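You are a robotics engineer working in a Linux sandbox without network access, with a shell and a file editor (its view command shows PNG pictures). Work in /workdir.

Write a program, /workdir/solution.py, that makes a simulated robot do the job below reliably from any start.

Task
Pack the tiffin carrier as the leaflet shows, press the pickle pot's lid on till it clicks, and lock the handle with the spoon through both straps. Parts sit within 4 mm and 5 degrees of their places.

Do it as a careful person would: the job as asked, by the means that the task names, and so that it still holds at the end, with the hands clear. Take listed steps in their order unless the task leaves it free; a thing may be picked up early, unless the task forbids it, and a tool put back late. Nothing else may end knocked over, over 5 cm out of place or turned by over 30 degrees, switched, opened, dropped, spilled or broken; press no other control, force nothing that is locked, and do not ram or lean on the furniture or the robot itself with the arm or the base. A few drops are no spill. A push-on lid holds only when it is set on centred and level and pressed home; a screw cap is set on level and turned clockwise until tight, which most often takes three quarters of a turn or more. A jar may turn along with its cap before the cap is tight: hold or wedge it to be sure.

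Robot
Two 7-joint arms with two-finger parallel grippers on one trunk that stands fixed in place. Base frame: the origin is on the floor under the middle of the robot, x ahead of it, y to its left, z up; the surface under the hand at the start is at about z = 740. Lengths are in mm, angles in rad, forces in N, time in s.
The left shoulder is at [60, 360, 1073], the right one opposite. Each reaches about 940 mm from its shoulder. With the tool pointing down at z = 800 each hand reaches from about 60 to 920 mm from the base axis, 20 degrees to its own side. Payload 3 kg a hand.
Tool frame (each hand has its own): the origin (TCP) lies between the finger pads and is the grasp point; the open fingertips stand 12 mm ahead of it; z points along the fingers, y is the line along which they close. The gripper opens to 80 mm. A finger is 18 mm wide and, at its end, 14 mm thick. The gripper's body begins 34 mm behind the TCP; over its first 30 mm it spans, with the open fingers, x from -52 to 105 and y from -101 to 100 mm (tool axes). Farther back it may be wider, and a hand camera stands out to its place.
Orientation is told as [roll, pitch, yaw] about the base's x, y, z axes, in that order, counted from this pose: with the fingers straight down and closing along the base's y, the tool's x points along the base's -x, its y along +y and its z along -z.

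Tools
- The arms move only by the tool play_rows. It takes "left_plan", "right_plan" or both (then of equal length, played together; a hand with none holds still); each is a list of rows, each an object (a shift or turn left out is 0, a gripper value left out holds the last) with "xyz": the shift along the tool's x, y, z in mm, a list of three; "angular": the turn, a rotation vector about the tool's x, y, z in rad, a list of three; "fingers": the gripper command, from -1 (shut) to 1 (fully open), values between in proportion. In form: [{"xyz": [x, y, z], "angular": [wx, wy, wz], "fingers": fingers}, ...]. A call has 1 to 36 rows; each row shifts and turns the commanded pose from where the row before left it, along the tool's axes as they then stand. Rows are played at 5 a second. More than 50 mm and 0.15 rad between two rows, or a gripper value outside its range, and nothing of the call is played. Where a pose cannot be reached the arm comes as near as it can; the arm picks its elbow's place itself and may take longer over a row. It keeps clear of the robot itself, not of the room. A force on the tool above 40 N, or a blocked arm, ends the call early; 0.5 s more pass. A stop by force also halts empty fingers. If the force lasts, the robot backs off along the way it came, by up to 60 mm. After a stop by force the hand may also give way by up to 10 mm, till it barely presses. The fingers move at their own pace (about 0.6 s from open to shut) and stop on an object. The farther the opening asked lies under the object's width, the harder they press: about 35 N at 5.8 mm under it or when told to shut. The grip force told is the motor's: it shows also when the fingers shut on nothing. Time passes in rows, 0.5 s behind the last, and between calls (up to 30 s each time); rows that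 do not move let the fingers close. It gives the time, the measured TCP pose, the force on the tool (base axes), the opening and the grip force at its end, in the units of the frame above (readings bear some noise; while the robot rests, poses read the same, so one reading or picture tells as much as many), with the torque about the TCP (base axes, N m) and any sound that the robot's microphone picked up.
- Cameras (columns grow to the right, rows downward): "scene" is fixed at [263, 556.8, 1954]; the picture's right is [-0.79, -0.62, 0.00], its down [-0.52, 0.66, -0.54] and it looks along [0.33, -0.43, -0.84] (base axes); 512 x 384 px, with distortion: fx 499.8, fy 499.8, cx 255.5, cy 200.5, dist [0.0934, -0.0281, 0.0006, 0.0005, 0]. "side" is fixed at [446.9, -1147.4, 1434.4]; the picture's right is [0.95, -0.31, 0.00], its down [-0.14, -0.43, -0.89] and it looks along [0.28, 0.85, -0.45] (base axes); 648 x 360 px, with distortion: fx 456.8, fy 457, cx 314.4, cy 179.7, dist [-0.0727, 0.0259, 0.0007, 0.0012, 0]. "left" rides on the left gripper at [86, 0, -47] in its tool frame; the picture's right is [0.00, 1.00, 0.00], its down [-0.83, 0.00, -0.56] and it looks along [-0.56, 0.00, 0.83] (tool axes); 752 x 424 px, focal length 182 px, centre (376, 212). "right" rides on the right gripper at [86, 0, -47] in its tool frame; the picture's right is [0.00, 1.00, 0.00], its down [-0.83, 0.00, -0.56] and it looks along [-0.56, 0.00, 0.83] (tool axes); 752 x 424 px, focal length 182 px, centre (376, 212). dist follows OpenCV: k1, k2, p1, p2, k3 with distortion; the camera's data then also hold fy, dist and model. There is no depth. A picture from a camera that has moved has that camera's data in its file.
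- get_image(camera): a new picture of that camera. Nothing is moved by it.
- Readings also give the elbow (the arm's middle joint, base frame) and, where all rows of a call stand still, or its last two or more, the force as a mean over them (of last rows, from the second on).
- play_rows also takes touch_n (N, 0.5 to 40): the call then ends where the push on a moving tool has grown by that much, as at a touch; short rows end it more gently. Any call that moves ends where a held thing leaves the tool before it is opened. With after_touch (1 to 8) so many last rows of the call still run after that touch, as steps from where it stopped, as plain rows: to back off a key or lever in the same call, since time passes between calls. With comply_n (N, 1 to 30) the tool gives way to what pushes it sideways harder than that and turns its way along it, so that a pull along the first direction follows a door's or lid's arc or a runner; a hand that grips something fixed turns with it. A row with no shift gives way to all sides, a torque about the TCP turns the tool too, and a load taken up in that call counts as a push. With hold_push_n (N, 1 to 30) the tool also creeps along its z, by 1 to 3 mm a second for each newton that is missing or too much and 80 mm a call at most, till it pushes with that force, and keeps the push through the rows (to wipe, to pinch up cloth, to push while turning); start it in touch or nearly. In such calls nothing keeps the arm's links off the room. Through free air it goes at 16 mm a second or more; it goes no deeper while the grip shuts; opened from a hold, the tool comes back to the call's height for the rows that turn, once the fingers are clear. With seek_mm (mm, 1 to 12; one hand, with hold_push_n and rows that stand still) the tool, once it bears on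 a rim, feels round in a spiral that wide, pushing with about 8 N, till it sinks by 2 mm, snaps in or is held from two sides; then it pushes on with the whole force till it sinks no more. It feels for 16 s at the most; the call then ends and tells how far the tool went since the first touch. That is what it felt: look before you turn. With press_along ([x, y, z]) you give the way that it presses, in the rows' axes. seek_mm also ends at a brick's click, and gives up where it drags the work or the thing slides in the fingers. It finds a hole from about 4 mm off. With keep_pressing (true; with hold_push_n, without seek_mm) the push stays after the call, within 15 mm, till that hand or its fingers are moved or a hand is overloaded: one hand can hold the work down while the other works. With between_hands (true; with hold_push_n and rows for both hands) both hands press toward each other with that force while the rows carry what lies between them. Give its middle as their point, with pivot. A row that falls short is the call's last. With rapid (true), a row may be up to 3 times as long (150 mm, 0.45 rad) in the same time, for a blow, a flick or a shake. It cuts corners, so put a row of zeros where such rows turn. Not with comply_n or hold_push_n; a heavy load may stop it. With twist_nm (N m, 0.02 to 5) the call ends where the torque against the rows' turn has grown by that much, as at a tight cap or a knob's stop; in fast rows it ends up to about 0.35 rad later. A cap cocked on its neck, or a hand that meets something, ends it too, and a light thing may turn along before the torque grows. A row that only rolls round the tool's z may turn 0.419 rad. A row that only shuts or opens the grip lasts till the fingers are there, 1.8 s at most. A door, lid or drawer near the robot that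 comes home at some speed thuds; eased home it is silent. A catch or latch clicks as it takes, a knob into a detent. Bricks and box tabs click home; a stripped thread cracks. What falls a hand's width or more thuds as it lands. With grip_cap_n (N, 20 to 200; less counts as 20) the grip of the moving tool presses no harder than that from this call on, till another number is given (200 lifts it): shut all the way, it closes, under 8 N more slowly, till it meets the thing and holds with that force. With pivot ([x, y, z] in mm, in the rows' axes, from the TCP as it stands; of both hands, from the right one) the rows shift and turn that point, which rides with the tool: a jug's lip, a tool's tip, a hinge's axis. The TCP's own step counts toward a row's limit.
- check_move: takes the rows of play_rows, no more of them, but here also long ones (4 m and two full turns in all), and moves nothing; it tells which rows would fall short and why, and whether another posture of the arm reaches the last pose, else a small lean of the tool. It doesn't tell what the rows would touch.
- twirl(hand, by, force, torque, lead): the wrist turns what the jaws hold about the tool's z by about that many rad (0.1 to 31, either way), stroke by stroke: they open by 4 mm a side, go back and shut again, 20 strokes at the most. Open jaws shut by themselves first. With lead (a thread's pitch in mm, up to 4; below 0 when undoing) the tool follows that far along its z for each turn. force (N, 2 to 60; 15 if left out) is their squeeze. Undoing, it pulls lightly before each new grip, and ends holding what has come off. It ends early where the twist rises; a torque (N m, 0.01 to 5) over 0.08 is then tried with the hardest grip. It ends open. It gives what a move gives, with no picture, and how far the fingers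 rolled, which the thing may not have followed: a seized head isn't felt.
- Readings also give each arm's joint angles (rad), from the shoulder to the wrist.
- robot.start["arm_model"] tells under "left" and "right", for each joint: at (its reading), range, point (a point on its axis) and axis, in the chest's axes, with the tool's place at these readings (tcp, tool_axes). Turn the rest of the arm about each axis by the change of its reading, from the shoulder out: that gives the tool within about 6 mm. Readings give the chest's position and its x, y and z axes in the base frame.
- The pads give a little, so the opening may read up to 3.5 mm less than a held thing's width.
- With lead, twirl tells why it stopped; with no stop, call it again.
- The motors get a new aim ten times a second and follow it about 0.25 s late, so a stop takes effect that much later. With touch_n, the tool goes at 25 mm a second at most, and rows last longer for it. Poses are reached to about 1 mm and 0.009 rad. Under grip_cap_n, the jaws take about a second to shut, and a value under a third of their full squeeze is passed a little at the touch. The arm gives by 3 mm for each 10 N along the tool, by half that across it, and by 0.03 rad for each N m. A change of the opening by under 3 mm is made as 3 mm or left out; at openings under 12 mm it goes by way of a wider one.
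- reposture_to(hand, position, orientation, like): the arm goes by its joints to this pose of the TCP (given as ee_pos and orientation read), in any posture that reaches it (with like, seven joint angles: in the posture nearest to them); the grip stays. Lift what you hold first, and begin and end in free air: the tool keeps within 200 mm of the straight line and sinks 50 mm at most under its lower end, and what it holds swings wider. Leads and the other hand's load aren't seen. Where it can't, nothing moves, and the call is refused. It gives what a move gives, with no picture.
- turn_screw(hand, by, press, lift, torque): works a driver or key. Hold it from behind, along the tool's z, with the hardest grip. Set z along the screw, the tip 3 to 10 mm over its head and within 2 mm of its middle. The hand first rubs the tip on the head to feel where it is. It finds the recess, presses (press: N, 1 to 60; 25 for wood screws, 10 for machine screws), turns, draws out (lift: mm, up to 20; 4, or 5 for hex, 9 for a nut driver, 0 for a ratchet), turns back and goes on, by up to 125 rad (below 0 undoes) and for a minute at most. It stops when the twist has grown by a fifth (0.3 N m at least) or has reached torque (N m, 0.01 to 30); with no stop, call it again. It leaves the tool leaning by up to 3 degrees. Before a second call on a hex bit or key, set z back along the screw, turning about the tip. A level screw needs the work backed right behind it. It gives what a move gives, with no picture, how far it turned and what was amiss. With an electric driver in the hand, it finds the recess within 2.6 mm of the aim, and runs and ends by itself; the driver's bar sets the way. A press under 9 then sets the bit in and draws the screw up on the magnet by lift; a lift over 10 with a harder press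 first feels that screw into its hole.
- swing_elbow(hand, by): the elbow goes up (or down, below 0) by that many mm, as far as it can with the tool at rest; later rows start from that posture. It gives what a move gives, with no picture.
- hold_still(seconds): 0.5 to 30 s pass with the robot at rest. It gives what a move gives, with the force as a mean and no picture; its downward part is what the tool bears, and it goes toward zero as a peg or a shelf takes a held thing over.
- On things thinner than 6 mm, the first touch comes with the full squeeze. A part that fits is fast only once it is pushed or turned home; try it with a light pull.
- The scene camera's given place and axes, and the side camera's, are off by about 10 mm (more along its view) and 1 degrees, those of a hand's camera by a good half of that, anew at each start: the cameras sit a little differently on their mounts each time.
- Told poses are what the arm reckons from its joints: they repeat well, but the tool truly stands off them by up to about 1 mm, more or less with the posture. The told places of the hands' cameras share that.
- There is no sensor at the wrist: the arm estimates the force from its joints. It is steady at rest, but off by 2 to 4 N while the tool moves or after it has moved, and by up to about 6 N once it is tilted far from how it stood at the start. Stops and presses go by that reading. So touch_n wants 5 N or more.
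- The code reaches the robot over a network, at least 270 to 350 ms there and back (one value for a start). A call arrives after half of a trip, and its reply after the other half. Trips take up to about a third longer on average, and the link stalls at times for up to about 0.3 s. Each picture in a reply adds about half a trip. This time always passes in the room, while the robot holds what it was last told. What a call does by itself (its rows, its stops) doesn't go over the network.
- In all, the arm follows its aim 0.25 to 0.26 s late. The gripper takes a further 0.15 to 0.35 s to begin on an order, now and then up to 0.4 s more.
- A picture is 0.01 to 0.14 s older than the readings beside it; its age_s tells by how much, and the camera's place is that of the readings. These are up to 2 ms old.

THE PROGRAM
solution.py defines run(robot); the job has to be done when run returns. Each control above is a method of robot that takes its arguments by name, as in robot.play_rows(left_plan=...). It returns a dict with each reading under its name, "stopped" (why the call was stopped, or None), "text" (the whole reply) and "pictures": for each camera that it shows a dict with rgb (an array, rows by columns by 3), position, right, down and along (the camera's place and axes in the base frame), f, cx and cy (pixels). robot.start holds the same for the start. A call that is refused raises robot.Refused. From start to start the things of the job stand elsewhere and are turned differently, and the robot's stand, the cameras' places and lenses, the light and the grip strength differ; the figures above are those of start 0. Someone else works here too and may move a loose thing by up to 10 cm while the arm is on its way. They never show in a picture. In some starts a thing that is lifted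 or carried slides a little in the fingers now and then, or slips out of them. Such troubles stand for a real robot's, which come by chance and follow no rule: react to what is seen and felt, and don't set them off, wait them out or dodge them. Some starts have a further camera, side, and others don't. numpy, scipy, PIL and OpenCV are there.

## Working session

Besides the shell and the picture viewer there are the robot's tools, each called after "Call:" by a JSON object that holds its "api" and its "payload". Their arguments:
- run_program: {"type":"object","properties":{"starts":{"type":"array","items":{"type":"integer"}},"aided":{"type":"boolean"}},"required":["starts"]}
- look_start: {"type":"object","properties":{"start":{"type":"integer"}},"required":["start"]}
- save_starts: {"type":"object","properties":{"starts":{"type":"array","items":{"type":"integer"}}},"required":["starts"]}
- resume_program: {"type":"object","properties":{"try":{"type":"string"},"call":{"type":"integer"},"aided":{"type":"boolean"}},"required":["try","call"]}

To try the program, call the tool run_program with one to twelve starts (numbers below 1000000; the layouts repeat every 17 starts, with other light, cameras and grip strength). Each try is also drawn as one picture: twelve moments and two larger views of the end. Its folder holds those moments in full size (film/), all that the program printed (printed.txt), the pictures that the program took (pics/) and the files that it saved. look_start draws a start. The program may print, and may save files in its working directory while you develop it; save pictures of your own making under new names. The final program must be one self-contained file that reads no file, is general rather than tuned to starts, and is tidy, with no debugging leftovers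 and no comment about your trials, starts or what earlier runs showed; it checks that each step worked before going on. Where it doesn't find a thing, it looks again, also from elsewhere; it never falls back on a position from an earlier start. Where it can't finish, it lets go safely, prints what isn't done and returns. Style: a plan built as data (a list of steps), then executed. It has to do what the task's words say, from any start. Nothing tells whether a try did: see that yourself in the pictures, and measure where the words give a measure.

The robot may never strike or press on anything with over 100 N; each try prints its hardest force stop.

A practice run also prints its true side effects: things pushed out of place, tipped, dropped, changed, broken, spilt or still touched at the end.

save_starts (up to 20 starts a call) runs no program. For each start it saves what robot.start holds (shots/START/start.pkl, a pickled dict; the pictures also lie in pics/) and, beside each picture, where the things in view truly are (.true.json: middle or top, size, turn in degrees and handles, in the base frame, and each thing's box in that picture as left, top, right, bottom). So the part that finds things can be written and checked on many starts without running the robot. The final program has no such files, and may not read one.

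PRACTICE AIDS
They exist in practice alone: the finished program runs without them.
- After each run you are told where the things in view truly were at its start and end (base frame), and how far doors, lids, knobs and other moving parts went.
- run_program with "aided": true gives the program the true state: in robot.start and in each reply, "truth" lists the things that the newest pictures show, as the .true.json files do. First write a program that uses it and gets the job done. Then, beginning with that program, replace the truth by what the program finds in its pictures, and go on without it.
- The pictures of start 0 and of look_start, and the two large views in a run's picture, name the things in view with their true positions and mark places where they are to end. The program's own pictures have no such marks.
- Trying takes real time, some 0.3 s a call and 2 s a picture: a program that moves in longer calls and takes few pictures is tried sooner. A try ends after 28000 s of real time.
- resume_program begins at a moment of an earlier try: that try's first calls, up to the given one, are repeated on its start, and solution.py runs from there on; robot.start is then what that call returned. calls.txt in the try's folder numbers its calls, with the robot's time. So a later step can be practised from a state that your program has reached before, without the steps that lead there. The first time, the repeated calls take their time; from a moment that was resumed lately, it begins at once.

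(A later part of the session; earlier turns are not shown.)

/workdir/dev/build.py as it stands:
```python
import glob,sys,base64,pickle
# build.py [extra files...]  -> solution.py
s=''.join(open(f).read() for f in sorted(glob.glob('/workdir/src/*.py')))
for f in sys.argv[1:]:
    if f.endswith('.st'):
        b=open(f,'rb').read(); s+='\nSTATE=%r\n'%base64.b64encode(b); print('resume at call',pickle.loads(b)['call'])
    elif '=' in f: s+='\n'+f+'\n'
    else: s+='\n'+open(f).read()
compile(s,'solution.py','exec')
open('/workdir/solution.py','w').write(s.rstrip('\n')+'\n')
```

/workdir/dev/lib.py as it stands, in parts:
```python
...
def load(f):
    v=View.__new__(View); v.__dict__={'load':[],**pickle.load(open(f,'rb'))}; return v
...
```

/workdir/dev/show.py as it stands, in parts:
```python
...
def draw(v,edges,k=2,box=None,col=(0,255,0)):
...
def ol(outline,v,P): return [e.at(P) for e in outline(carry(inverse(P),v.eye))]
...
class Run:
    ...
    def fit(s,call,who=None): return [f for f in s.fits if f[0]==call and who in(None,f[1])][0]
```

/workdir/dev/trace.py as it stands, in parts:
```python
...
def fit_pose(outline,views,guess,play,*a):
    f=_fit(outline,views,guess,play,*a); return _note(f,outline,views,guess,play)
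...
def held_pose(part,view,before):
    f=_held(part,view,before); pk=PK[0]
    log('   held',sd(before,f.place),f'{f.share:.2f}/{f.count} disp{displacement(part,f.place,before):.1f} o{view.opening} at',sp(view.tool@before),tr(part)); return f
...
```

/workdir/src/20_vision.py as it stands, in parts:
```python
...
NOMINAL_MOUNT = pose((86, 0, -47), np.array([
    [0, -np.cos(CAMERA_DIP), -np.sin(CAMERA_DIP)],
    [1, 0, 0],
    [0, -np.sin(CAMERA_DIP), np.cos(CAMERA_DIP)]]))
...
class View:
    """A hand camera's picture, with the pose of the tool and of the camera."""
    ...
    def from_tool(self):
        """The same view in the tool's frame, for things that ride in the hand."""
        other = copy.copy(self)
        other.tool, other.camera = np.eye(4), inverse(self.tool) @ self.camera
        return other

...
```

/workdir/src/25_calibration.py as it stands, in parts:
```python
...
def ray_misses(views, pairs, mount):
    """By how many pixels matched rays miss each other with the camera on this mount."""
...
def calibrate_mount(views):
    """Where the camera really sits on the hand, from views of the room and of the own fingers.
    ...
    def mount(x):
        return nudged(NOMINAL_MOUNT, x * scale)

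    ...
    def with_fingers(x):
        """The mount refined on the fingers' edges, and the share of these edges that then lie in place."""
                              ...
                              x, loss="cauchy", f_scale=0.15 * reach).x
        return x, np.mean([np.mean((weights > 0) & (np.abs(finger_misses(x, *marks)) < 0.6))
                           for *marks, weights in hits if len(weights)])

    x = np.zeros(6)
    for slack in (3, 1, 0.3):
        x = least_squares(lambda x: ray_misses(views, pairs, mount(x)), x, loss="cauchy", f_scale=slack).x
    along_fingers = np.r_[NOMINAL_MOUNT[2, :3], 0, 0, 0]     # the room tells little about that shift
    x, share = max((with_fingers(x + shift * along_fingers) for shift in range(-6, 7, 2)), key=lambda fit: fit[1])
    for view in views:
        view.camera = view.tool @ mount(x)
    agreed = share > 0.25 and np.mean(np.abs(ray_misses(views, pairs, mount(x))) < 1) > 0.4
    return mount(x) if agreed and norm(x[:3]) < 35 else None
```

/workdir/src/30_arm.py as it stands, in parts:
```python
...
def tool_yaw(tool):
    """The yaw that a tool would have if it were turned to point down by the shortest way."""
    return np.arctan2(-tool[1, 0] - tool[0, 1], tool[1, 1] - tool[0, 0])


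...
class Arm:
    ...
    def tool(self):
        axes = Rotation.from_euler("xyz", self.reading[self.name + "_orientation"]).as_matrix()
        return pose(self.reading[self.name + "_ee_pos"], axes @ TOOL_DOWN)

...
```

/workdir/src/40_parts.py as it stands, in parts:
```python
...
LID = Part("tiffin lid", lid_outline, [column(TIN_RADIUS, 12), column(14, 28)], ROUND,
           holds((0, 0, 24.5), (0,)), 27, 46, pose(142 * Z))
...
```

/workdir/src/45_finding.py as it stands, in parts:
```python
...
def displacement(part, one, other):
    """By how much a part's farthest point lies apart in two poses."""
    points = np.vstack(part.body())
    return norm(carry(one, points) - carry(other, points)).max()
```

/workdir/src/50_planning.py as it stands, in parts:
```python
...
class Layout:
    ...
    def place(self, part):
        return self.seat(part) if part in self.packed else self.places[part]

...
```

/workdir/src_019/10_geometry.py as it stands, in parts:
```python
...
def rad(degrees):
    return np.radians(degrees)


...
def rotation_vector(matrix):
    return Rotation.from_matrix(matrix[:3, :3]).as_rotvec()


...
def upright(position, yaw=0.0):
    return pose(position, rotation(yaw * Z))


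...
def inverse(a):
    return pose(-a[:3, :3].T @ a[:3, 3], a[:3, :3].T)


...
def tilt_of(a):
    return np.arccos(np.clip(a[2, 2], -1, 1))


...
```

Call:
{"api": "run_program", "payload": {"starts": [75,76,77,78,79,80,81,82,83,84,85,86]}}

```text
start 75: the program ran to its end; ended at 797 s after 497 calls; force stops 0; side effects: none; picture: runs/039_start75/film.png
truly, at the start (base frame, mm): tiffin frame middle [730.0, 1.0, 837.0], turned -57.0 degrees; chicken rice tin middle [658.0, 214.0, 766.0], turned -37.0 degrees; curry tin middle [790.0, -207.0, 766.0], turned 178.0 degrees; salad tin middle [919.0, 189.0, 766.0], turned -147.0 degrees; pickle pot middle [846.0, 370.0, 754.0], turned 6.0 degrees; tiffin lid middle [653.0, -184.0, 754.0], turned 3.0 degrees; tiffin handle middle [639.0, -367.0, 765.0], turned 53.0 degrees; tiffin spoon middle [584.0, -2.0, 759.0], turned -79.0 degrees; pickle pot lid middle [709.0, 347.0, 746.0], turned 91.0 degrees; spoon rest middle [584.0, -2.0, 749.0], turned -79.0 degrees
truly, at the end (base frame, mm): tiffin frame middle [668.0, 66.0, 837.0], turned -111.0 degrees; chicken rice tin middle [667.0, 67.0, 770.0], turned -84.0 degrees; curry tin middle [667.0, 66.0, 816.0], turned -133.0 degrees; salad tin middle [667.0, 66.0, 862.0], turned 19.0 degrees; pickle pot middle [668.0, 65.0, 860.0], turned -86.0 degrees; tiffin lid middle [667.0, 66.0, 896.0], turned 13.0 degrees; tiffin handle middle [667.0, 65.0, 935.0], turned 69.0 degrees; tiffin spoon middle [664.0, 53.0, 915.0], turned -111.0 degrees; pickle pot lid middle [668.0, 65.0, 872.0], turned 19.0 degrees
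Trying to set the rice tin in the frame: a move ended early (stopped in row 4 (left hand): the held thing left the tool; the commanded pose is now the measured one).
Trying to set the pickle pot in the salad tin: the pickle pot is not where it was.
Trying to set the pickle pot in the salad tin: a move ended early (stopped in row 9 (left hand): the held thing left the tool; the commanded pose is now the measured one).
Trying to slip the handle over both straps: the handle is not in the fingers.
The tiffin carrier is packed and locked.

start 76: the program ran to its end; ended at 666 s after 432 calls; force stops 0; side effects: none; picture: runs/039_start76/film.png
truly, at the start (base frame, mm): tiffin frame middle [809.0, 120.0, 837.0], turned -46.0 degrees; chicken rice tin middle [626.0, 280.0, 766.0], turned 94.0 degrees; curry tin middle [907.0, -106.0, 766.0], turned -104.0 degrees; salad tin middle [952.0, 286.0, 766.0], turned -91.0 degrees; pickle pot middle [776.0, 446.0, 754.0], turned 22.0 degrees; tiffin lid middle [670.0, -316.0, 754.0], turned 147.0 degrees; tiffin handle middle [815.0, -334.0, 765.0], turned -65.0 degrees; tiffin spoon middle [669.0, -93.0, 759.0], turned -93.0 degrees; pickle pot lid middle [679.0, 439.0, 746.0], turned -140.0 degrees; spoon rest middle [669.0, -93.0, 749.0], turned -93.0 degrees
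truly, at the end (base frame, mm): tiffin frame middle [650.0, 86.0, 837.0], turned -110.0 degrees; chicken rice tin middle [649.0, 85.0, 770.0], turned -6.0 degrees; curry tin middle [649.0, 86.0, 816.0], turned -107.0 degrees; salad tin middle [650.0, 85.0, 862.0], turned 28.0 degrees; pickle pot middle [650.0, 86.0, 860.0], turned -58.0 degrees; tiffin lid middle [650.0, 87.0, 896.0], turned 177.0 degrees; tiffin handle middle [650.0, 86.0, 935.0], turned 70.0 degrees; tiffin spoon middle [646.0, 73.0, 915.0], turned -110.0 degrees; pickle pot lid middle [650.0, 86.0, 872.0], turned 139.0 degrees
The tiffin carrier is packed and locked.

start 77: the program ran to its end; ended at 577 s after 374 calls; force stops 0; side effects: none; picture: runs/039_start77/film.png
truly, at the start (base frame, mm): tiffin frame middle [749.0, 50.0, 837.0], turned 66.0 degrees; chicken rice tin middle [634.0, 248.0, 766.0], turned 124.0 degrees; curry tin middle [797.0, -173.0, 766.0], turned 77.0 degrees; salad tin middle [829.0, 277.0, 766.0], turned -107.0 degrees; pickle pot middle [602.0, 460.0, 754.0], turned 25.0 degrees; tiffin lid middle [629.0, -179.0, 754.0], turned -63.0 degrees; tiffin handle middle [728.0, -387.0, 765.0], turned 34.0 degrees; tiffin spoon middle [586.0, 28.0, 759.0], turned -119.0 degrees; pickle pot lid middle [801.0, 435.0, 746.0], turned 59.0 degrees; spoon rest middle [586.0, 28.0, 749.0], turned -119.0 degrees
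truly, at the end (base frame, mm): tiffin frame middle [749.0, 50.0, 837.0], turned 66.0 degrees; chicken rice tin middle [749.0, 50.0, 770.0], turned 30.0 degrees; curry tin middle [749.0, 49.0, 816.0], turned 114.0 degrees; salad tin middle [749.0, 50.0, 862.0], turned 178.0 degrees; pickle pot middle [749.0, 49.0, 860.0], turned 36.0 degrees; tiffin lid middle [749.0, 50.0, 896.0], turned -37.0 degrees; tiffin handle middle [749.0, 49.0, 935.0], turned 65.0 degrees; tiffin spoon middle [745.0, 38.0, 915.0], turned -114.0 degrees; pickle pot lid middle [749.0, 49.0, 872.0], turned 76.0 degrees
Trying to set the pickle pot in the salad tin: the pickle pot is not where it was.
The tiffin carrier is packed and locked.

start 78: the program ran to its end; ended at 593 s after 383 calls; force stops 0; side effects: none; picture: runs/039_start78/film.png
truly, at the start (base frame, mm): tiffin frame middle [756.0, 14.0, 837.0], turned 147.0 degrees; chicken rice tin middle [676.0, 271.0, 766.0], turned 82.0 degrees; curry tin middle [807.0, -190.0, 766.0], turned 98.0 degrees; salad tin middle [838.0, 246.0, 766.0], turned -13.0 degrees; pickle pot middle [695.0, 158.0, 754.0], turned -98.0 degrees; tiffin lid middle [639.0, -206.0, 754.0], turned 158.0 degrees; tiffin handle middle [679.0, -446.0, 765.0], turned 130.0 degrees; tiffin spoon middle [599.0, 66.0, 759.0], turned -70.0 degrees; pickle pot lid middle [819.0, 363.0, 746.0], turned 119.0 degrees; spoon rest middle [599.0, 66.0, 749.0], turned -70.0 degrees
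truly, at the end (base frame, mm): tiffin frame middle [782.0, 77.0, 837.0], turned 89.0 degrees; chicken rice tin middle [783.0, 76.0, 770.0], turned 1.0 degrees; curry tin middle [782.0, 76.0, 816.0], turned 166.0 degrees; salad tin middle [783.0, 77.0, 862.0], turned -45.0 degrees; pickle pot middle [783.0, 78.0, 860.0], turned -141.0 degrees; tiffin lid middle [783.0, 77.0, 896.0], turned -124.0 degrees; tiffin handle middle [782.0, 76.0, 935.0], turned -92.0 degrees; tiffin spoon middle [782.0, 66.0, 915.0], turned -91.0 degrees; pickle pot lid middle [783.0, 78.0, 872.0], turned 68.0 degrees
The tiffin carrier is packed and locked.

start 79: the program ran to its end; ended at 616 s after 393 calls; force stops 0; side effects: none; picture: runs/039_start79/film.png
truly, at the start (base frame, mm): tiffin frame middle [819.0, 104.0, 837.0], turned 45.0 degrees; chicken rice tin middle [639.0, 364.0, 766.0], turned 105.0 degrees; curry tin middle [750.0, -137.0, 766.0], turned 176.0 degrees; salad tin middle [806.0, 282.0, 766.0], turned -103.0 degrees; pickle pot middle [741.0, 516.0, 754.0], turned -30.0 degrees; tiffin lid middle [595.0, -100.0, 754.0], turned 118.0 degrees; tiffin handle middle [812.0, -325.0, 765.0], turned 60.0 degrees; tiffin spoon middle [559.0, 169.0, 759.0], turned -85.0 degrees; pickle pot lid middle [676.0, 205.0, 746.0], turned -98.0 degrees; spoon rest middle [559.0, 169.0, 749.0], turned -85.0 degrees
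truly, at the end (base frame, mm): tiffin frame middle [738.0, 93.0, 837.0], turned 71.0 degrees; chicken rice tin middle [738.0, 93.0, 770.0], turned 6.0 degrees; curry tin middle [738.0, 94.0, 816.0], turned -123.0 degrees; salad tin middle [739.0, 93.0, 862.0], turned -162.0 degrees; pickle pot middle [739.0, 94.0, 860.0], turned -109.0 degrees; tiffin lid middle [738.0, 93.0, 896.0], turned 89.0 degrees; tiffin handle middle [738.0, 93.0, 935.0], turned 71.0 degrees; tiffin spoon middle [733.0, 82.0, 915.0], turned -109.0 degrees; pickle pot lid middle [739.0, 94.0, 872.0], turned -137.0 degrees
The tiffin carrier is packed and locked.

start 80: the program ran to its end; ended at 670 s after 401 calls; force stops 0; side effects: none; picture: runs/039_start80/film.png
truly, at the start (base frame, mm): tiffin frame middle [787.0, 135.0, 837.0], turned 98.0 degrees; chicken rice tin middle [631.0, 233.0, 766.0], turned -170.0 degrees; curry tin middle [830.0, -80.0, 766.0], turned -32.0 degrees; salad tin middle [916.0, 312.0, 766.0], turned -8.0 degrees; pickle pot middle [825.0, 440.0, 754.0], turned -177.0 degrees; tiffin lid middle [654.0, -221.0, 754.0], turned 119.0 degrees; tiffin handle middle [760.0, -416.0, 765.0], turned 136.0 degrees; tiffin spoon middle [585.0, 27.0, 759.0], turned -110.0 degrees; pickle pot lid middle [580.0, 385.0, 746.0], turned 40.0 degrees; spoon rest middle [585.0, 27.0, 749.0], turned -110.0 degrees; leaflet middle [1035.0, -93.0, 873.0], turned -87.0 degrees
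truly, at the end (base frame, mm): tiffin frame middle [702.0, 100.0, 837.0], turned 71.0 degrees; chicken rice tin middle [701.0, 100.0, 770.0], turned 100.0 degrees; curry tin middle [701.0, 100.0, 816.0], turned 29.0 degrees; salad tin middle [700.0, 100.0, 862.0], turned 23.0 degrees; pickle pot middle [700.0, 100.0, 860.0], turned 100.0 degrees; tiffin lid middle [700.0, 101.0, 896.0], turned -42.0 degrees; tiffin handle middle [700.0, 99.0, 935.0], turned -109.0 degrees; tiffin spoon middle [698.0, 89.0, 915.0], turned -109.0 degrees; pickle pot lid middle [700.0, 100.0, 872.0], turned -30.0 degrees
Trying to set the curry tin on the rice tin: the curry tin is not where it was.
The tiffin carrier is packed and locked.

start 81: the program ran to its end; ended at 658 s after 404 calls; force stops 0; side effects: none; picture: runs/039_start81/film.png
truly, at the start (base frame, mm): tiffin frame middle [764.0, -53.0, 837.0], turned -90.0 degrees; chicken rice tin middle [609.0, 244.0, 766.0], turned -124.0 degrees; curry tin middle [813.0, -251.0, 766.0], turned -47.0 degrees; salad tin middle [826.0, 257.0, 766.0], turned 142.0 degrees; pickle pot middle [557.0, 31.0, 754.0], turned -70.0 degrees; tiffin lid middle [607.0, -173.0, 754.0], turned -103.0 degrees; tiffin handle middle [652.0, -474.0, 765.0], turned 177.0 degrees; tiffin spoon middle [635.0, 37.0, 759.0], turned -99.0 degrees; pickle pot lid middle [759.0, 123.0, 746.0], turned 161.0 degrees
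truly, at the end (base frame, mm): tiffin frame middle [775.0, -17.0, 837.0], turned -110.0 degrees; chicken rice tin middle [775.0, -18.0, 770.0], turned 147.0 degrees; curry tin middle [775.0, -18.0, 816.0], turned 2.0 degrees; salad tin middle [775.0, -18.0, 862.0], turned 62.0 degrees; pickle pot middle [776.0, -18.0, 860.0], turned -70.0 degrees; tiffin lid middle [775.0, -19.0, 896.0], turned -72.0 degrees; tiffin handle middle [775.0, -18.0, 935.0], turned -110.0 degrees; tiffin spoon middle [771.0, -29.0, 915.0], turned -109.0 degrees; pickle pot lid middle [776.0, -18.0, 872.0], turned -38.0 degrees
Trying to lock the handle with the spoon through both straps: the spoon is not where it was.
The tiffin carrier is packed and locked.

start 82: the program ran to its end; ended at 760 s after 516 calls; force stops 0; side effects: none; picture: runs/039_start82/film.png
truly, at the start (base frame, mm): tiffin frame middle [821.0, 43.0, 837.0], turned 77.0 degrees; chicken rice tin middle [640.0, 180.0, 766.0], turned 146.0 degrees; curry tin middle [826.0, -179.0, 766.0], turned 94.0 degrees; salad tin middle [812.0, 227.0, 766.0], turned 110.0 degrees; pickle pot middle [782.0, 368.0, 754.0], turned -37.0 degrees; tiffin lid middle [657.0, -232.0, 754.0], turned 160.0 degrees; tiffin handle middle [709.0, -449.0, 765.0], turned 90.0 degrees; tiffin spoon middle [587.0, -40.0, 759.0], turned -108.0 degrees; pickle pot lid middle [626.0, 357.0, 746.0], turned -163.0 degrees; spoon rest middle [587.0, -40.0, 749.0], turned -108.0 degrees
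truly, at the end (base frame, mm): tiffin frame middle [729.0, 68.0, 837.0], turned 70.0 degrees; chicken rice tin middle [729.0, 68.0, 770.0], turned 57.0 degrees; curry tin middle [728.0, 67.0, 816.0], turned 127.0 degrees; salad tin middle [729.0, 68.0, 862.0], turned 70.0 degrees; pickle pot middle [730.0, 68.0, 860.0], turned -108.0 degrees; tiffin lid middle [654.0, -228.0, 754.0], turned 158.0 degrees; tiffin handle middle [709.0, -449.0, 765.0], turned 90.0 degrees; tiffin spoon middle [587.0, -40.0, 759.0], turned -108.0 degrees; pickle pot lid middle [730.0, 68.0, 872.0], turned 127.0 degrees
Trying to lay the tiffin lid on the salad tin: the tiffin lid has slid in the fingers.
Trying to lay the tiffin lid on the salad tin: the tiffin lid has slid in the fingers.
Trying to lay the tiffin lid on the salad tin: the tiffin lid has slid in the fingers.
Trying to lay the tiffin lid on the salad tin: the tiffin lid has slid in the fingers.
Trying to lay the tiffin lid on the salad tin: the tiffin lid has slid in the fingers.
Trying to lay the tiffin lid on the salad tin: the tiffin lid has slid in the fingers.
Trying to lay the tiffin lid on the salad tin: the tiffin lid has slid in the fingers.
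Trying to lay the tiffin lid on the salad tin: the tiffin lid has slid in the fingers.
Trying to lay the tiffin lid on the salad tin: the tiffin lid has slid in the fingers.
Trying to lay the tiffin lid on the salad tin: the tiffin lid has slid in the fingers.
Not done: lay the tiffin lid on the salad tin; slip the handle over both straps; lock the handle with the spoon through both straps; see that the spoon lies in its place; take the hands away.

start 83: the program ran to its end; ended at 694 s after 431 calls; force stops 0; side effects: none; picture: runs/039_start83/film.png
truly, at the start (base frame, mm): tiffin frame middle [821.0, 177.0, 837.0], turned -79.0 degrees; chicken rice tin middle [641.0, 311.0, 766.0], turned -82.0 degrees; curry tin middle [793.0, 0.0, 766.0], turned -52.0 degrees; salad tin middle [812.0, 340.0, 766.0], turned 67.0 degrees; pickle pot middle [604.0, 440.0, 754.0], turned 58.0 degrees; tiffin lid middle [620.0, -98.0, 754.0], turned -94.0 degrees; tiffin handle middle [763.0, -252.0, 765.0], turned -110.0 degrees; tiffin spoon middle [628.0, 125.0, 759.0], turned -87.0 degrees; pickle pot lid middle [650.0, 546.0, 746.0], turned -90.0 degrees; spoon rest middle [628.0, 125.0, 749.0], turned -87.0 degrees
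truly, at the end (base frame, mm): tiffin frame middle [797.0, 154.0, 837.0], turned -111.0 degrees; chicken rice tin middle [797.0, 154.0, 770.0], turned 139.0 degrees; curry tin middle [797.0, 154.0, 816.0], turned -82.0 degrees; salad tin middle [798.0, 152.0, 862.0], turned -3.0 degrees; pickle pot middle [798.0, 153.0, 860.0], turned 77.0 degrees; tiffin lid middle [797.0, 154.0, 896.0], turned -23.0 degrees; tiffin handle middle [798.0, 154.0, 935.0], turned -111.0 degrees; tiffin spoon middle [792.0, 143.0, 915.0], turned -111.0 degrees; pickle pot lid middle [798.0, 153.0, 872.0], turned -81.0 degrees
Trying to set the rice tin in the frame: the frame is not where it was.
The tiffin carrier is packed and locked.

start 84: the program ran to its end; ended at 575 s after 381 calls; force stops 0; side effects: none; picture: runs/039_start84/film.png
truly, at the start (base frame, mm): tiffin frame middle [725.0, 10.0, 837.0], turned -107.0 degrees; chicken rice tin middle [670.0, 251.0, 766.0], turned 92.0 degrees; curry tin middle [812.0, -325.0, 766.0], turned -49.0 degrees; salad tin middle [832.0, 256.0, 766.0], turned 94.0 degrees; pickle pot middle [581.0, 403.0, 754.0], turned -144.0 degrees; tiffin lid middle [598.0, -190.0, 754.0], turned -91.0 degrees; tiffin handle middle [621.0, -305.0, 765.0], turned -11.0 degrees; tiffin spoon middle [582.0, 4.0, 759.0], turned -92.0 degrees; pickle pot lid middle [839.0, 378.0, 746.0], turned 11.0 degrees; spoon rest middle [582.0, 4.0, 749.0], turned -92.0 degrees
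truly, at the end (base frame, mm): tiffin frame middle [681.0, 59.0, 837.0], turned -111.0 degrees; chicken rice tin middle [682.0, 59.0, 770.0], turned 6.0 degrees; curry tin middle [681.0, 60.0, 816.0], turned 9.0 degrees; salad tin middle [682.0, 60.0, 862.0], turned -8.0 degrees; pickle pot middle [682.0, 59.0, 860.0], turned 142.0 degrees; tiffin lid middle [682.0, 60.0, 896.0], turned -111.0 degrees; tiffin handle middle [681.0, 60.0, 935.0], turned 70.0 degrees; tiffin spoon middle [677.0, 48.0, 915.0], turned -111.0 degrees; pickle pot lid middle [682.0, 59.0, 872.0], turned 69.0 degrees
The tiffin carrier is packed and locked.

start 85: the program ran to its end; ended at 687 s after 435 calls; force stops 0; side effects: none; picture: runs/039_start85/film.png
truly, at the start (base frame, mm): tiffin frame middle [831.0, -1.0, 837.0], turned -177.0 degrees; chicken rice tin middle [651.0, 153.0, 766.0], turned -88.0 degrees; curry tin middle [831.0, -208.0, 766.0], turned 103.0 degrees; salad tin middle [846.0, 207.0, 766.0], turned 78.0 degrees; pickle pot middle [746.0, 353.0, 754.0], turned 118.0 degrees; tiffin lid middle [661.0, -288.0, 754.0], turned -31.0 degrees; tiffin handle middle [830.0, -376.0, 765.0], turned 74.0 degrees; tiffin spoon middle [653.0, -28.0, 759.0], turned -75.0 degrees; pickle pot lid middle [656.0, 379.0, 746.0], turned -33.0 degrees; spoon rest middle [653.0, -28.0, 749.0], turned -75.0 degrees
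truly, at the end (base frame, mm): tiffin frame middle [731.0, 43.0, 837.0], turned -110.0 degrees; chicken rice tin middle [731.0, 43.0, 770.0], turned -90.0 degrees; curry tin middle [731.0, 43.0, 816.0], turned 124.0 degrees; salad tin middle [729.0, 43.0, 862.0], turned 8.0 degrees; pickle pot middle [730.0, 43.0, 860.0], turned 46.0 degrees; tiffin lid middle [730.0, 44.0, 896.0], turned -15.0 degrees; tiffin handle middle [730.0, 42.0, 935.0], turned 71.0 degrees; tiffin spoon middle [729.0, 31.0, 915.0], turned -109.0 degrees; pickle pot lid middle [730.0, 43.0, 872.0], turned -103.0 degrees
Trying to set the rice tin in the frame: a move ended early (stopped in row 5 (right hand): the held thing left the tool; the commanded pose is now the measured one).
Trying to set the salad tin on the curry tin: the salad tin is not where it was.
The tiffin carrier is packed and locked.

start 86: the program ran to its end; ended at 626 s after 401 calls; force stops 0; side effects: none; picture: runs/039_start86/film.png
truly, at the start (base frame, mm): tiffin frame middle [814.0, 30.0, 837.0], turned 44.0 degrees; chicken rice tin middle [664.0, 269.0, 766.0], turned -92.0 degrees; curry tin middle [808.0, -133.0, 766.0], turned 179.0 degrees; salad tin middle [825.0, 257.0, 766.0], turned -179.0 degrees; pickle pot middle [683.0, 490.0, 754.0], turned -124.0 degrees; tiffin lid middle [612.0, -159.0, 754.0], turned -90.0 degrees; tiffin handle middle [720.0, -372.0, 765.0], turned -80.0 degrees; tiffin spoon middle [605.0, 94.0, 759.0], turned -110.0 degrees; pickle pot lid middle [589.0, 429.0, 746.0], turned -44.0 degrees; spoon rest middle [605.0, 94.0, 749.0], turned -110.0 degrees
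truly, at the end (base frame, mm): tiffin frame middle [726.0, 85.0, 837.0], turned 68.0 degrees; chicken rice tin middle [727.0, 85.0, 770.0], turned 156.0 degrees; curry tin middle [728.0, 85.0, 816.0], turned -155.0 degrees; salad tin middle [728.0, 85.0, 862.0], turned 131.0 degrees; pickle pot middle [728.0, 84.0, 860.0], turned 155.0 degrees; tiffin lid middle [728.0, 85.0, 896.0], turned 46.0 degrees; tiffin handle middle [726.0, 84.0, 935.0], turned 68.0 degrees; tiffin spoon middle [722.0, 74.0, 915.0], turned -112.0 degrees; pickle pot lid middle [728.0, 84.0, 872.0], turned -124.0 degrees
Trying to lay the tiffin lid on the salad tin: the tiffin lid is not where it was.
The tiffin carrier is packed and locked.
```

```bash
cd /workdir && python3 dev/build.py dev/trace.py UPTO=9 ATTEMPTS=3
```

```text
(no output)
```

Call:
{"api": "run_program", "payload": {"starts": [82], "aided": true}}

```text
start 82: the program ran to its end; ended at 478 s after 294 calls; force stops 0; side effects: none; picture: runs/040_start82/film.png
truly, at the start (base frame, mm): tiffin frame middle [821.0, 43.0, 837.0], turned 77.0 degrees; chicken rice tin middle [640.0, 180.0, 766.0], turned 146.0 degrees; curry tin middle [826.0, -179.0, 766.0], turned 94.0 degrees; salad tin middle [812.0, 227.0, 766.0], turned 110.0 degrees; pickle pot middle [782.0, 368.0, 754.0], turned -37.0 degrees; tiffin lid middle [657.0, -232.0, 754.0], turned 160.0 degrees; tiffin handle middle [709.0, -449.0, 765.0], turned 90.0 degrees; tiffin spoon middle [587.0, -40.0, 759.0], turned -108.0 degrees; pickle pot lid middle [626.0, 357.0, 746.0], turned -163.0 degrees; spoon rest middle [587.0, -40.0, 749.0], turned -108.0 degrees
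truly, at the end (base frame, mm): tiffin frame middle [687.0, -60.0, 837.0], turned 70.0 degrees; chicken rice tin middle [687.0, -59.0, 770.0], turned 126.0 degrees; curry tin middle [687.0, -60.0, 816.0], turned 175.0 degrees; salad tin middle [687.0, -60.0, 862.0], turned 19.0 degrees; pickle pot middle [687.0, -60.0, 860.0], turned -108.0 degrees; tiffin lid middle [687.0, -61.0, 896.0], turned 160.0 degrees; tiffin handle middle [709.0, -449.0, 765.0], turned 90.0 degrees; tiffin spoon middle [587.0, -40.0, 759.0], turned -108.0 degrees; pickle pot lid middle [687.0, -60.0, 872.0], turned 126.0 degrees; spoon rest middle [587.0, -40.0, 749.0], turned -108.0 degrees; leaflet middle [1020.0, 98.0, 873.0], turned -89.0 degrees
done
```

```bash
cd /workdir && awk '/===== 8/,0' runs/040_start82/log.txt | cut -c1-170 | head -30; grep -h "held" runs/037_start65/log.txt | sed -n '/o2[5-7]/p' | head -3
```

```text
[260 426s] ===== 8 lay the tiffin lid on the salad tin
[260 426s] TAKE tiffin lid right lean -0.0 cost 0.0 to [688.1 -60.  882. ] y29.8 t0.0
[264 436s]    take lid d [-0.1  0.   0.8] [0. 0. 0.] 1.00/132 [ 656.7 -232.8  740.8] y30.0 t0.0 TRUE [657, -232, 754] z740 y160 t0
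[266 438s]    take lid d [ 0.1 -0.   0.5] [0. 0. 0.] 1.00/264 [ 656.8 -232.7  740.5] y30.0 t0.0 TRUE [657, -232, 754] z740 y160 t0
[268 441s]    take lid d [-0.1 -0.1  0.3] [0. 0. 0.] 0.91/342 [ 656.8 -232.8  740.3] y30.0 t0.0 TRUE [657, -232, 754] z740 y160 t0
[272 447s]    held [ 0.1 -0.  -1.2] [-0.1 -0.3 -0. ] 0.92/75 disp1.6 o27.0 at [ 656.1 -232.9  753.8] y29.6 t0.4 TRUE [656, -232, 766] z752 y160 t0
[274 451s]    held [ 0.  -0.  -0.1] [-0.  0.  0.] 0.86/70 disp0.1 o27.0 at [ 722.  -119.5  946.4] y30.1 t0.2 TRUE [722, -119, 960] z946 y161 t0
[274 451s]    gauge outline d [ 0.8 -0.8  0.3] [ 0.   0.  -0.2] 0.92/236 [687.1 -60.4 740.3] y-110.4 t0.0 TRUE [687, -60, 837] z740 y70 t0
[276 454s]    held [0. 0. 0.] [ 0.1 -0.  -0. ] 0.82/66 disp0.1 o27.0 at [687.6 -60.6 945. ] y29.5 t0.4 TRUE [687, -60, 959] z945 y160 t0
[276 454s]    gauge outline d [0.  0.1 0.4] [ 0.  0. -0.] 0.90/391 [687.1 -60.5 740.4] y-110.5 t0.0 TRUE [687, -60, 837] z740 y70 t0
[278 456s]    held [ 0.1 -0.   0.2] [-0.1 -0.3 -0. ] 0.82/68 disp0.5 o27.0 at [687.1 -59.7 940.9] y29.5 t0.1 TRUE [687, -59, 955] z940 y160 t0
[278 456s]    gauge outline d [-0.1  0.   0.4] [0. 0. 0.] 0.88/542 [687.1 -60.4 740.4] y-110.5 t0.0 TRUE [687, -60, 837] z740 y70 t0
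[280 458s]    held [ 0.1 -0.   0.2] [-0.1 -0.4 -0. ] 0.75/65 disp0.6 o27.0 at [687.5 -60.3 928.8] y29.5 t0.1 TRUE [687, -60, 943] z928 y160 t0
[282 461s]    held [0.2 0.1 0.2] [-0.2 -0.4 -0. ] 0.71/63 disp0.7 o27.0 at [687.  -60.8 912.6] y29.8 t0.2 TRUE [687, -60, 927] z912 y160 t0
[284 464s]    held [ 0.1 -0.   0.1] [ 0.  -0.1 -0. ] 0.78/63 disp0.3 o27.0 at [687.1 -61.  891.4] y29.8 t0.2 TRUE [687, -60, 905] z891 y160 t0
[285 468s]    STOP stopped in row 12 (right hand): the force on the tool changed by as mu [417.0, 448.1, 1080.8] [687.1, -60.4, 907.2]
[289 472s]    locate lid d [ 0.1 -1.   0.7] [-0.3 -0.7 -0. ] 0.87/86 [687.8 -61.2 882.7] y29.5 t0.7 TRUE [687, -61, 896] z882 y160 t0
[293 476s]    locate lid d [-0.2 -0.9  0.4] [-0.  -0.2  0. ] 0.84/258 [687.4 -61.3 882.4] y29.5 t0.2 TRUE [687, -61, 896] z882 y160 t0
[294 478s] DONE
[317 547s]    held [-0.7  0.  -2.1] [-0.  -0.2  0. ] 1.00/94 disp2.5 o27.1 at [ 656.4 -231.7  756.1] y10.0 t0.1 TRUE [656, -232, 767] z753 y160 t0
[320 558s]    held [ 0.1  0.  -0.1] [-0.1  0.  -0. ] 0.92/86 disp0.2 o26.9 at [758.5   7.6 946.2] y-150.7 t0.2 TRUE [758, 7, 959] z945 y-1 t0
[322 561s]    held [-0. -0. -0.] [ 0.1  0.1 -0. ] 0.87/83 disp0.2 o26.9 at [727.6  68.2 947.1] y-150.8 t0.4 TRUE [727, 68, 960] z945 y-1 t1
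```

```bash
cd /workdir && ls runs/039_start82/pics/*.png | wc -l; ls runs/039_start82/pics/*.png | sort -t/ -k4 -n | sed -n '1,18p' | xargs -n1 basename | tr '\n' ' '; echo; sed -n '262,300p' runs/039_start82/calls.txt | cut -c1-150
```

```text
187
000_left.png 000_right.png 000_scene.png 000_side.png 003_left.png 006_left.png 008_left.png 011_left.png 013_left.png 016_left.png 020_right.png 023_right.png 025_right.png 028_right.png 030_right.png 033_right.png 037_right.png 040_right.png 
262 428.4 s get_image
263 430.6 s play_rows
264 431.6 s play_rows
265 433.3 s play_rows
266 433.6 s get_image
267 434.8 s play_rows
268 436.1 s play_rows
269 436.5 s get_image
270 438.2 s play_rows
271 441.6 s play_rows
272 443.0 s play_rows
273 444.1 s play_rows
274 445.7 s play_rows
275 446.1 s get_image
276 447.3 s play_rows
277 447.7 s get_image
278 449.3 s play_rows
279 449.6 s get_image
280 451.7 s play_rows
281 453.9 s play_rows
282 455.0 s play_rows
283 456.8 s play_rows
284 457.2 s get_image
285 459.0 s play_rows
286 459.4 s get_image
287 462.4 s play_rows
288 462.7 s get_image
289 464.9 s play_rows
290 466.0 s play_rows
291 467.6 s play_rows
292 468.0 s get_image
293 469.2 s play_rows
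294 470.5 s play_rows
295 470.8 s get_image
296 472.5 s play_rows
297 475.8 s play_rows
298 477.3 s play_rows
299 478.3 s play_rows
300 480.0 s play_rows
```

```bash
cd /workdir && cat >> dev/show.py <<'EOF'
class Clean:
    """A run without tracing: its pictures and the calibration made anew from them."""
    def __init__(s,name):
        s.dir='/workdir/runs/'+name
        fs=[f[:-5] for f in glob.glob(s.dir+'/pics/*.json') if '000_' not in f and 'true' not in f]
        s.files=dict(sorted((int(f.split('/')[-1].split('_')[0]),f) for f in fs)); s.mounts={}
        for a in('left','right'):
            s.mounts[a]=NOMINAL_MOUNT; s.mounts[a]=calibrate_mount([s.view(n) for n,f in s.files.items() if f.endswith(a)][:6])
    def view(s,n,opening=80.0):
        f=s.files[n]; pic=json.load(open(f+'.json')); pic['rgb']=cv2.imread(f+'.png')[:,:,::-1]
        v=View(pic,s.mounts[f.split('_')[-1]],opening); v.arm=f.split('_')[-1]; return v
EOF
cat > /tmp/t5.py <<'EOF'
exec(open('/workdir/dev/show.py').read())
np.set_printoptions(precision=1,sign=' ',floatmode='fixed')
r=Clean('039_start82')
for n in r.files:
    if 255<n<300: v=r.view(n); print(n,v.arm,v.tool[:3,3],np.degrees(tool_yaw(v.tool)).round(),np.degrees(np.pi-tilt_of(v.tool)).round())
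pickle.dump(r.mounts,open('/tmp/m.pk','wb'))
EOF
python3 /tmp/t5.py
```

```text
257 left [ 730.2   70.6  925.6] -70.0 1.0
259 left [ 730.3   69.6  907.7] -70.0 1.0
262 left [ 730.7   70.6  889.4] -70.0 1.0
267 left [ 730.1   70.5  893.7] -70.0 1.0
269 left [ 729.9   70.4  919.5] -70.0 1.0
271 left [ 729.8   70.7  990.4] -70.0 1.0
275 left [ 730.4   68.8  959.2] -70.0 0.0
280 left [ 729.7   68.2  913.4] -70.0 0.0
283 left [ 731.6   69.2  891.1] -70.0 0.0
285 left [ 731.8   68.6  890.8] -70.0 1.0
287 left [ 731.8   68.0  889.6] -70.0 1.0
289 left [ 729.7   67.6  906.4] -70.0 0.0
295 right [ 657.1 -233.3  874.7] 10.0 12.0
297 right [ 659.2 -232.4  809.9] 10.0 12.0
299 right [ 659.9 -234.2  766.4] 10.0 12.0
```

```bash
cd /workdir && cat > /tmp/t5.py <<'EOF'
exec(open('/workdir/dev/show.py').read())
np.set_printoptions(precision=1,sign=' ',floatmode='fixed')
r=Clean('039_start82')
ns=[n for n in r.files if 290<n<345]; print(ns)
V=[r.view(n,46) for n in ns[:3]]
f=fit_pose(LID.outline,V,upright((657,-232,740),rad(10)),(6,6,2,0,0,0)); print(f.place[:3,3],f.share)
v=r.view(ns[3],27); hold=[h for h in LID.holds if abs(np.degrees(np.arcsin(h.grip[2,0]))-12)<1][0]
before=inverse(hold.grip); h=held_pose(LID,v,before)
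d=inverse(before)@h.place; print(v.tool[:3,3],d[:3,3],np.degrees(rotation_vector(d)),h.share,h.count,displacement(LID,h.place,before))
s=fit_pose(LID.outline,[v.from_tool()],before,(1.5,1.5,1.5,.03,.03,0),(6,3,1.5,1.5)); d=inverse(before)@s.place; print('still',d[:3,3],np.degrees(rotation_vector(d)),s.share,s.count)
cv2.imwrite('/tmp/a.png',np.hstack([draw(V[2],ol(LID.outline,V[2],f.place),2,(176,0,576,330)),draw(v,ol(LID.outline,v,v.tool@h.place),2,(176,0,576,330))]))
EOF
python3 /tmp/t5.py
```

```text
[295, 297, 299, 303, 306, 313, 315, 317, 322, 324, 326, 331, 334, 340, 342, 344]
[ 659.9 -233.9  737.4] 0.757847533632287
[ 659.2 -234.2  779.0] [-0.2 -2.2 -5.4] [ 0.3  0.3  0.0] 0.8938053097345132 87 6.248414146434472
still [-0.2 -2.2 -5.4] [ 0.3  0.3  0.0] 0.8938053097345132 87
```

View /tmp/a.png

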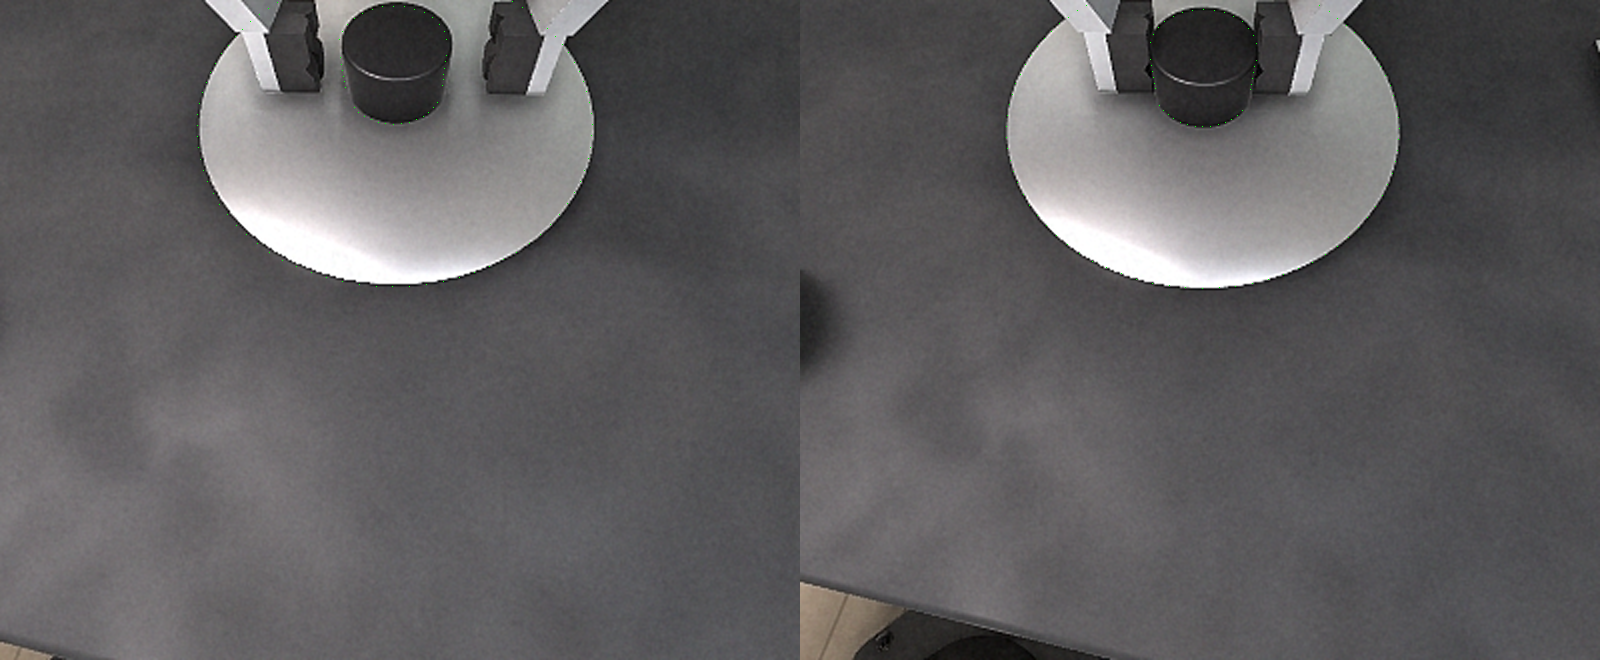

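```bash
cd /workdir && cat dev/cal.py | head -40; cat > /tmp/t6.py <<'EOF'
exec(open('/workdir/dev/show.py').read())
np.set_printoptions(precision=2,sign=' ',floatmode='fixed')
def xs(m): d=inverse(NOMINAL_MOUNT)@m; return np.r_[d[:3,3],np.degrees(rotation_vector(d))]
m=pickle.load(open('/tmp/m.pk','rb')); g=Run('040_start82').mounts
for a in m: print(a,xs(m[a]),xs(g[a]))
src=open('/workdir/src/25_calibration.py').read().replace("    x, share = max((with_fingers(x + shift * along_fingers) for shift in range(-6, 7, 2)), key=lambda fit: fit[1])",
"    print('rays',len(pairs),x); F=[with_fingers(x + shift * along_fingers) for shift in range(-6, 7, 2)]\n    for q,s in F: print(xs(mount(q)),round(s,3),np.mean(np.abs(ray_misses(views, pairs, mount(q))) < .5).round(3))\n    x,share=max(F,key=lambda f:f[1])")
exec(src)
Clean('039_start82'); print(); Clean('040_start82')
EOF
python3 /tmp/t6.py
```

```text
import os
os.environ['OMP_NUM_THREADS']=os.environ['OPENBLAS_NUM_THREADS']='1'
exec(open('/workdir/dev/lib.py').read())
cv2.setNumThreads(1)
def pics(d,arm):
    return [f for f in sorted(glob.glob(f'{d}/pics/*_{arm}.json')) if not f.split('/')[-1].startswith('000')]
def view_of(f,mount=NOMINAL_MOUNT,opening=80.):
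    j=json.load(open(f)); j['rgb']=cv2.imread(f[:-4]+'png')[:,:,::-1]
    return View(j,mount,opening)
def vec(m): d=inverse(NOMINAL_MOUNT)@m; return np.r_[d[:3,3],np.degrees(rotation_vector(d))]
left [-4.42  0.52  7.01 -0.47  0.27  0.17] [-4.48  0.54  7.07 -0.49  0.28  0.13]
right [-2.07 -4.04 -2.05  0.12  0.31 -0.17] [ 0.57 -6.87 -5.87 -0.32 -0.00 -0.53]
rays 570 [-4.59  0.51  6.44 -0.81  0.48  0.45]
[-4.78  3.84  2.19 -0.35  0.33 -0.03] 0.204 0.723
[-4.41  0.53  6.96 -0.47  0.26  0.18] 0.508 0.818
[-4.39  0.52  6.97 -0.47  0.26  0.18] 0.512 0.818
[-4.39  0.53  6.97 -0.47  0.26  0.18] 0.512 0.818
[-4.42  0.52  7.01 -0.47  0.27  0.17] 0.513 0.814
[-3.73 -1.39  9.97 -0.43  0.12  0.57] 0.341 0.767
[-4.41  0.51  7.02 -0.47  0.26  0.17] 0.511 0.814
rays 259 [-2.47  1.17 -6.50  1.22  0.48 -0.48]
[ -2.48   3.95 -12.41   0.67   0.21  -0.14] 0.059 0.568
[ -2.42   3.01 -10.05   0.52   0.14  -0.15] 0.083 0.548
[-2.58  2.32 -8.82  0.71  0.21 -0.23] 0.109 0.575
[-1.95 -0.02 -7.59  0.50  0.19 -0.29] 0.157 0.625
[-1.95 -1.29 -5.97  0.41  0.22 -0.29] 0.181 0.637
[-1.29 -3.71 -3.82 -0.03  0.18  0.12] 0.27 0.595
[-2.07 -4.04 -2.05  0.12  0.31 -0.17] 0.282 0.614

rays 575 [-4.75  0.52  6.32 -0.88  0.55  0.27]
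[-5.06  3.77  2.25 -0.41  0.40 -0.18] 0.213 0.746
[-4.51  0.49  7.02 -0.50  0.28  0.13] 0.51 0.819
[-4.50  0.49  7.03 -0.50  0.28  0.13] 0.514 0.819
[-4.50  0.49  7.03 -0.50  0.28  0.13] 0.515 0.819
[-4.50  0.49  7.04 -0.50  0.28  0.13] 0.509 0.821
[-4.21 -1.47  9.93 -0.55  0.21  0.28] 0.387 0.777
[-4.50  0.49  7.04 -0.50  0.28  0.13] 0.511 0.821
rays 245 [ 1.00 -6.67 -6.30 -0.48 -0.13 -1.03]
[  0.87  -3.14 -11.10  -0.04  -0.11  -0.46] 0.276 0.678
[ 0.76 -4.41 -9.38 -0.13 -0.08 -0.50] 0.299 0.706
[ 0.58 -6.91 -5.95 -0.33 -0.01 -0.54] 0.534 0.71
[ 0.58 -6.91 -5.95 -0.33 -0.01 -0.54] 0.536 0.71
[ 0.48 -6.97 -5.62 -0.24 -0.04 -0.66] 0.516 0.714
[ 0.42 -8.78 -3.07 -0.42  0.06 -0.56] 0.432 0.714
[ 0.20 -8.14 -3.58 -0.11 -0.04 -0.90] 0.444 0.706
```

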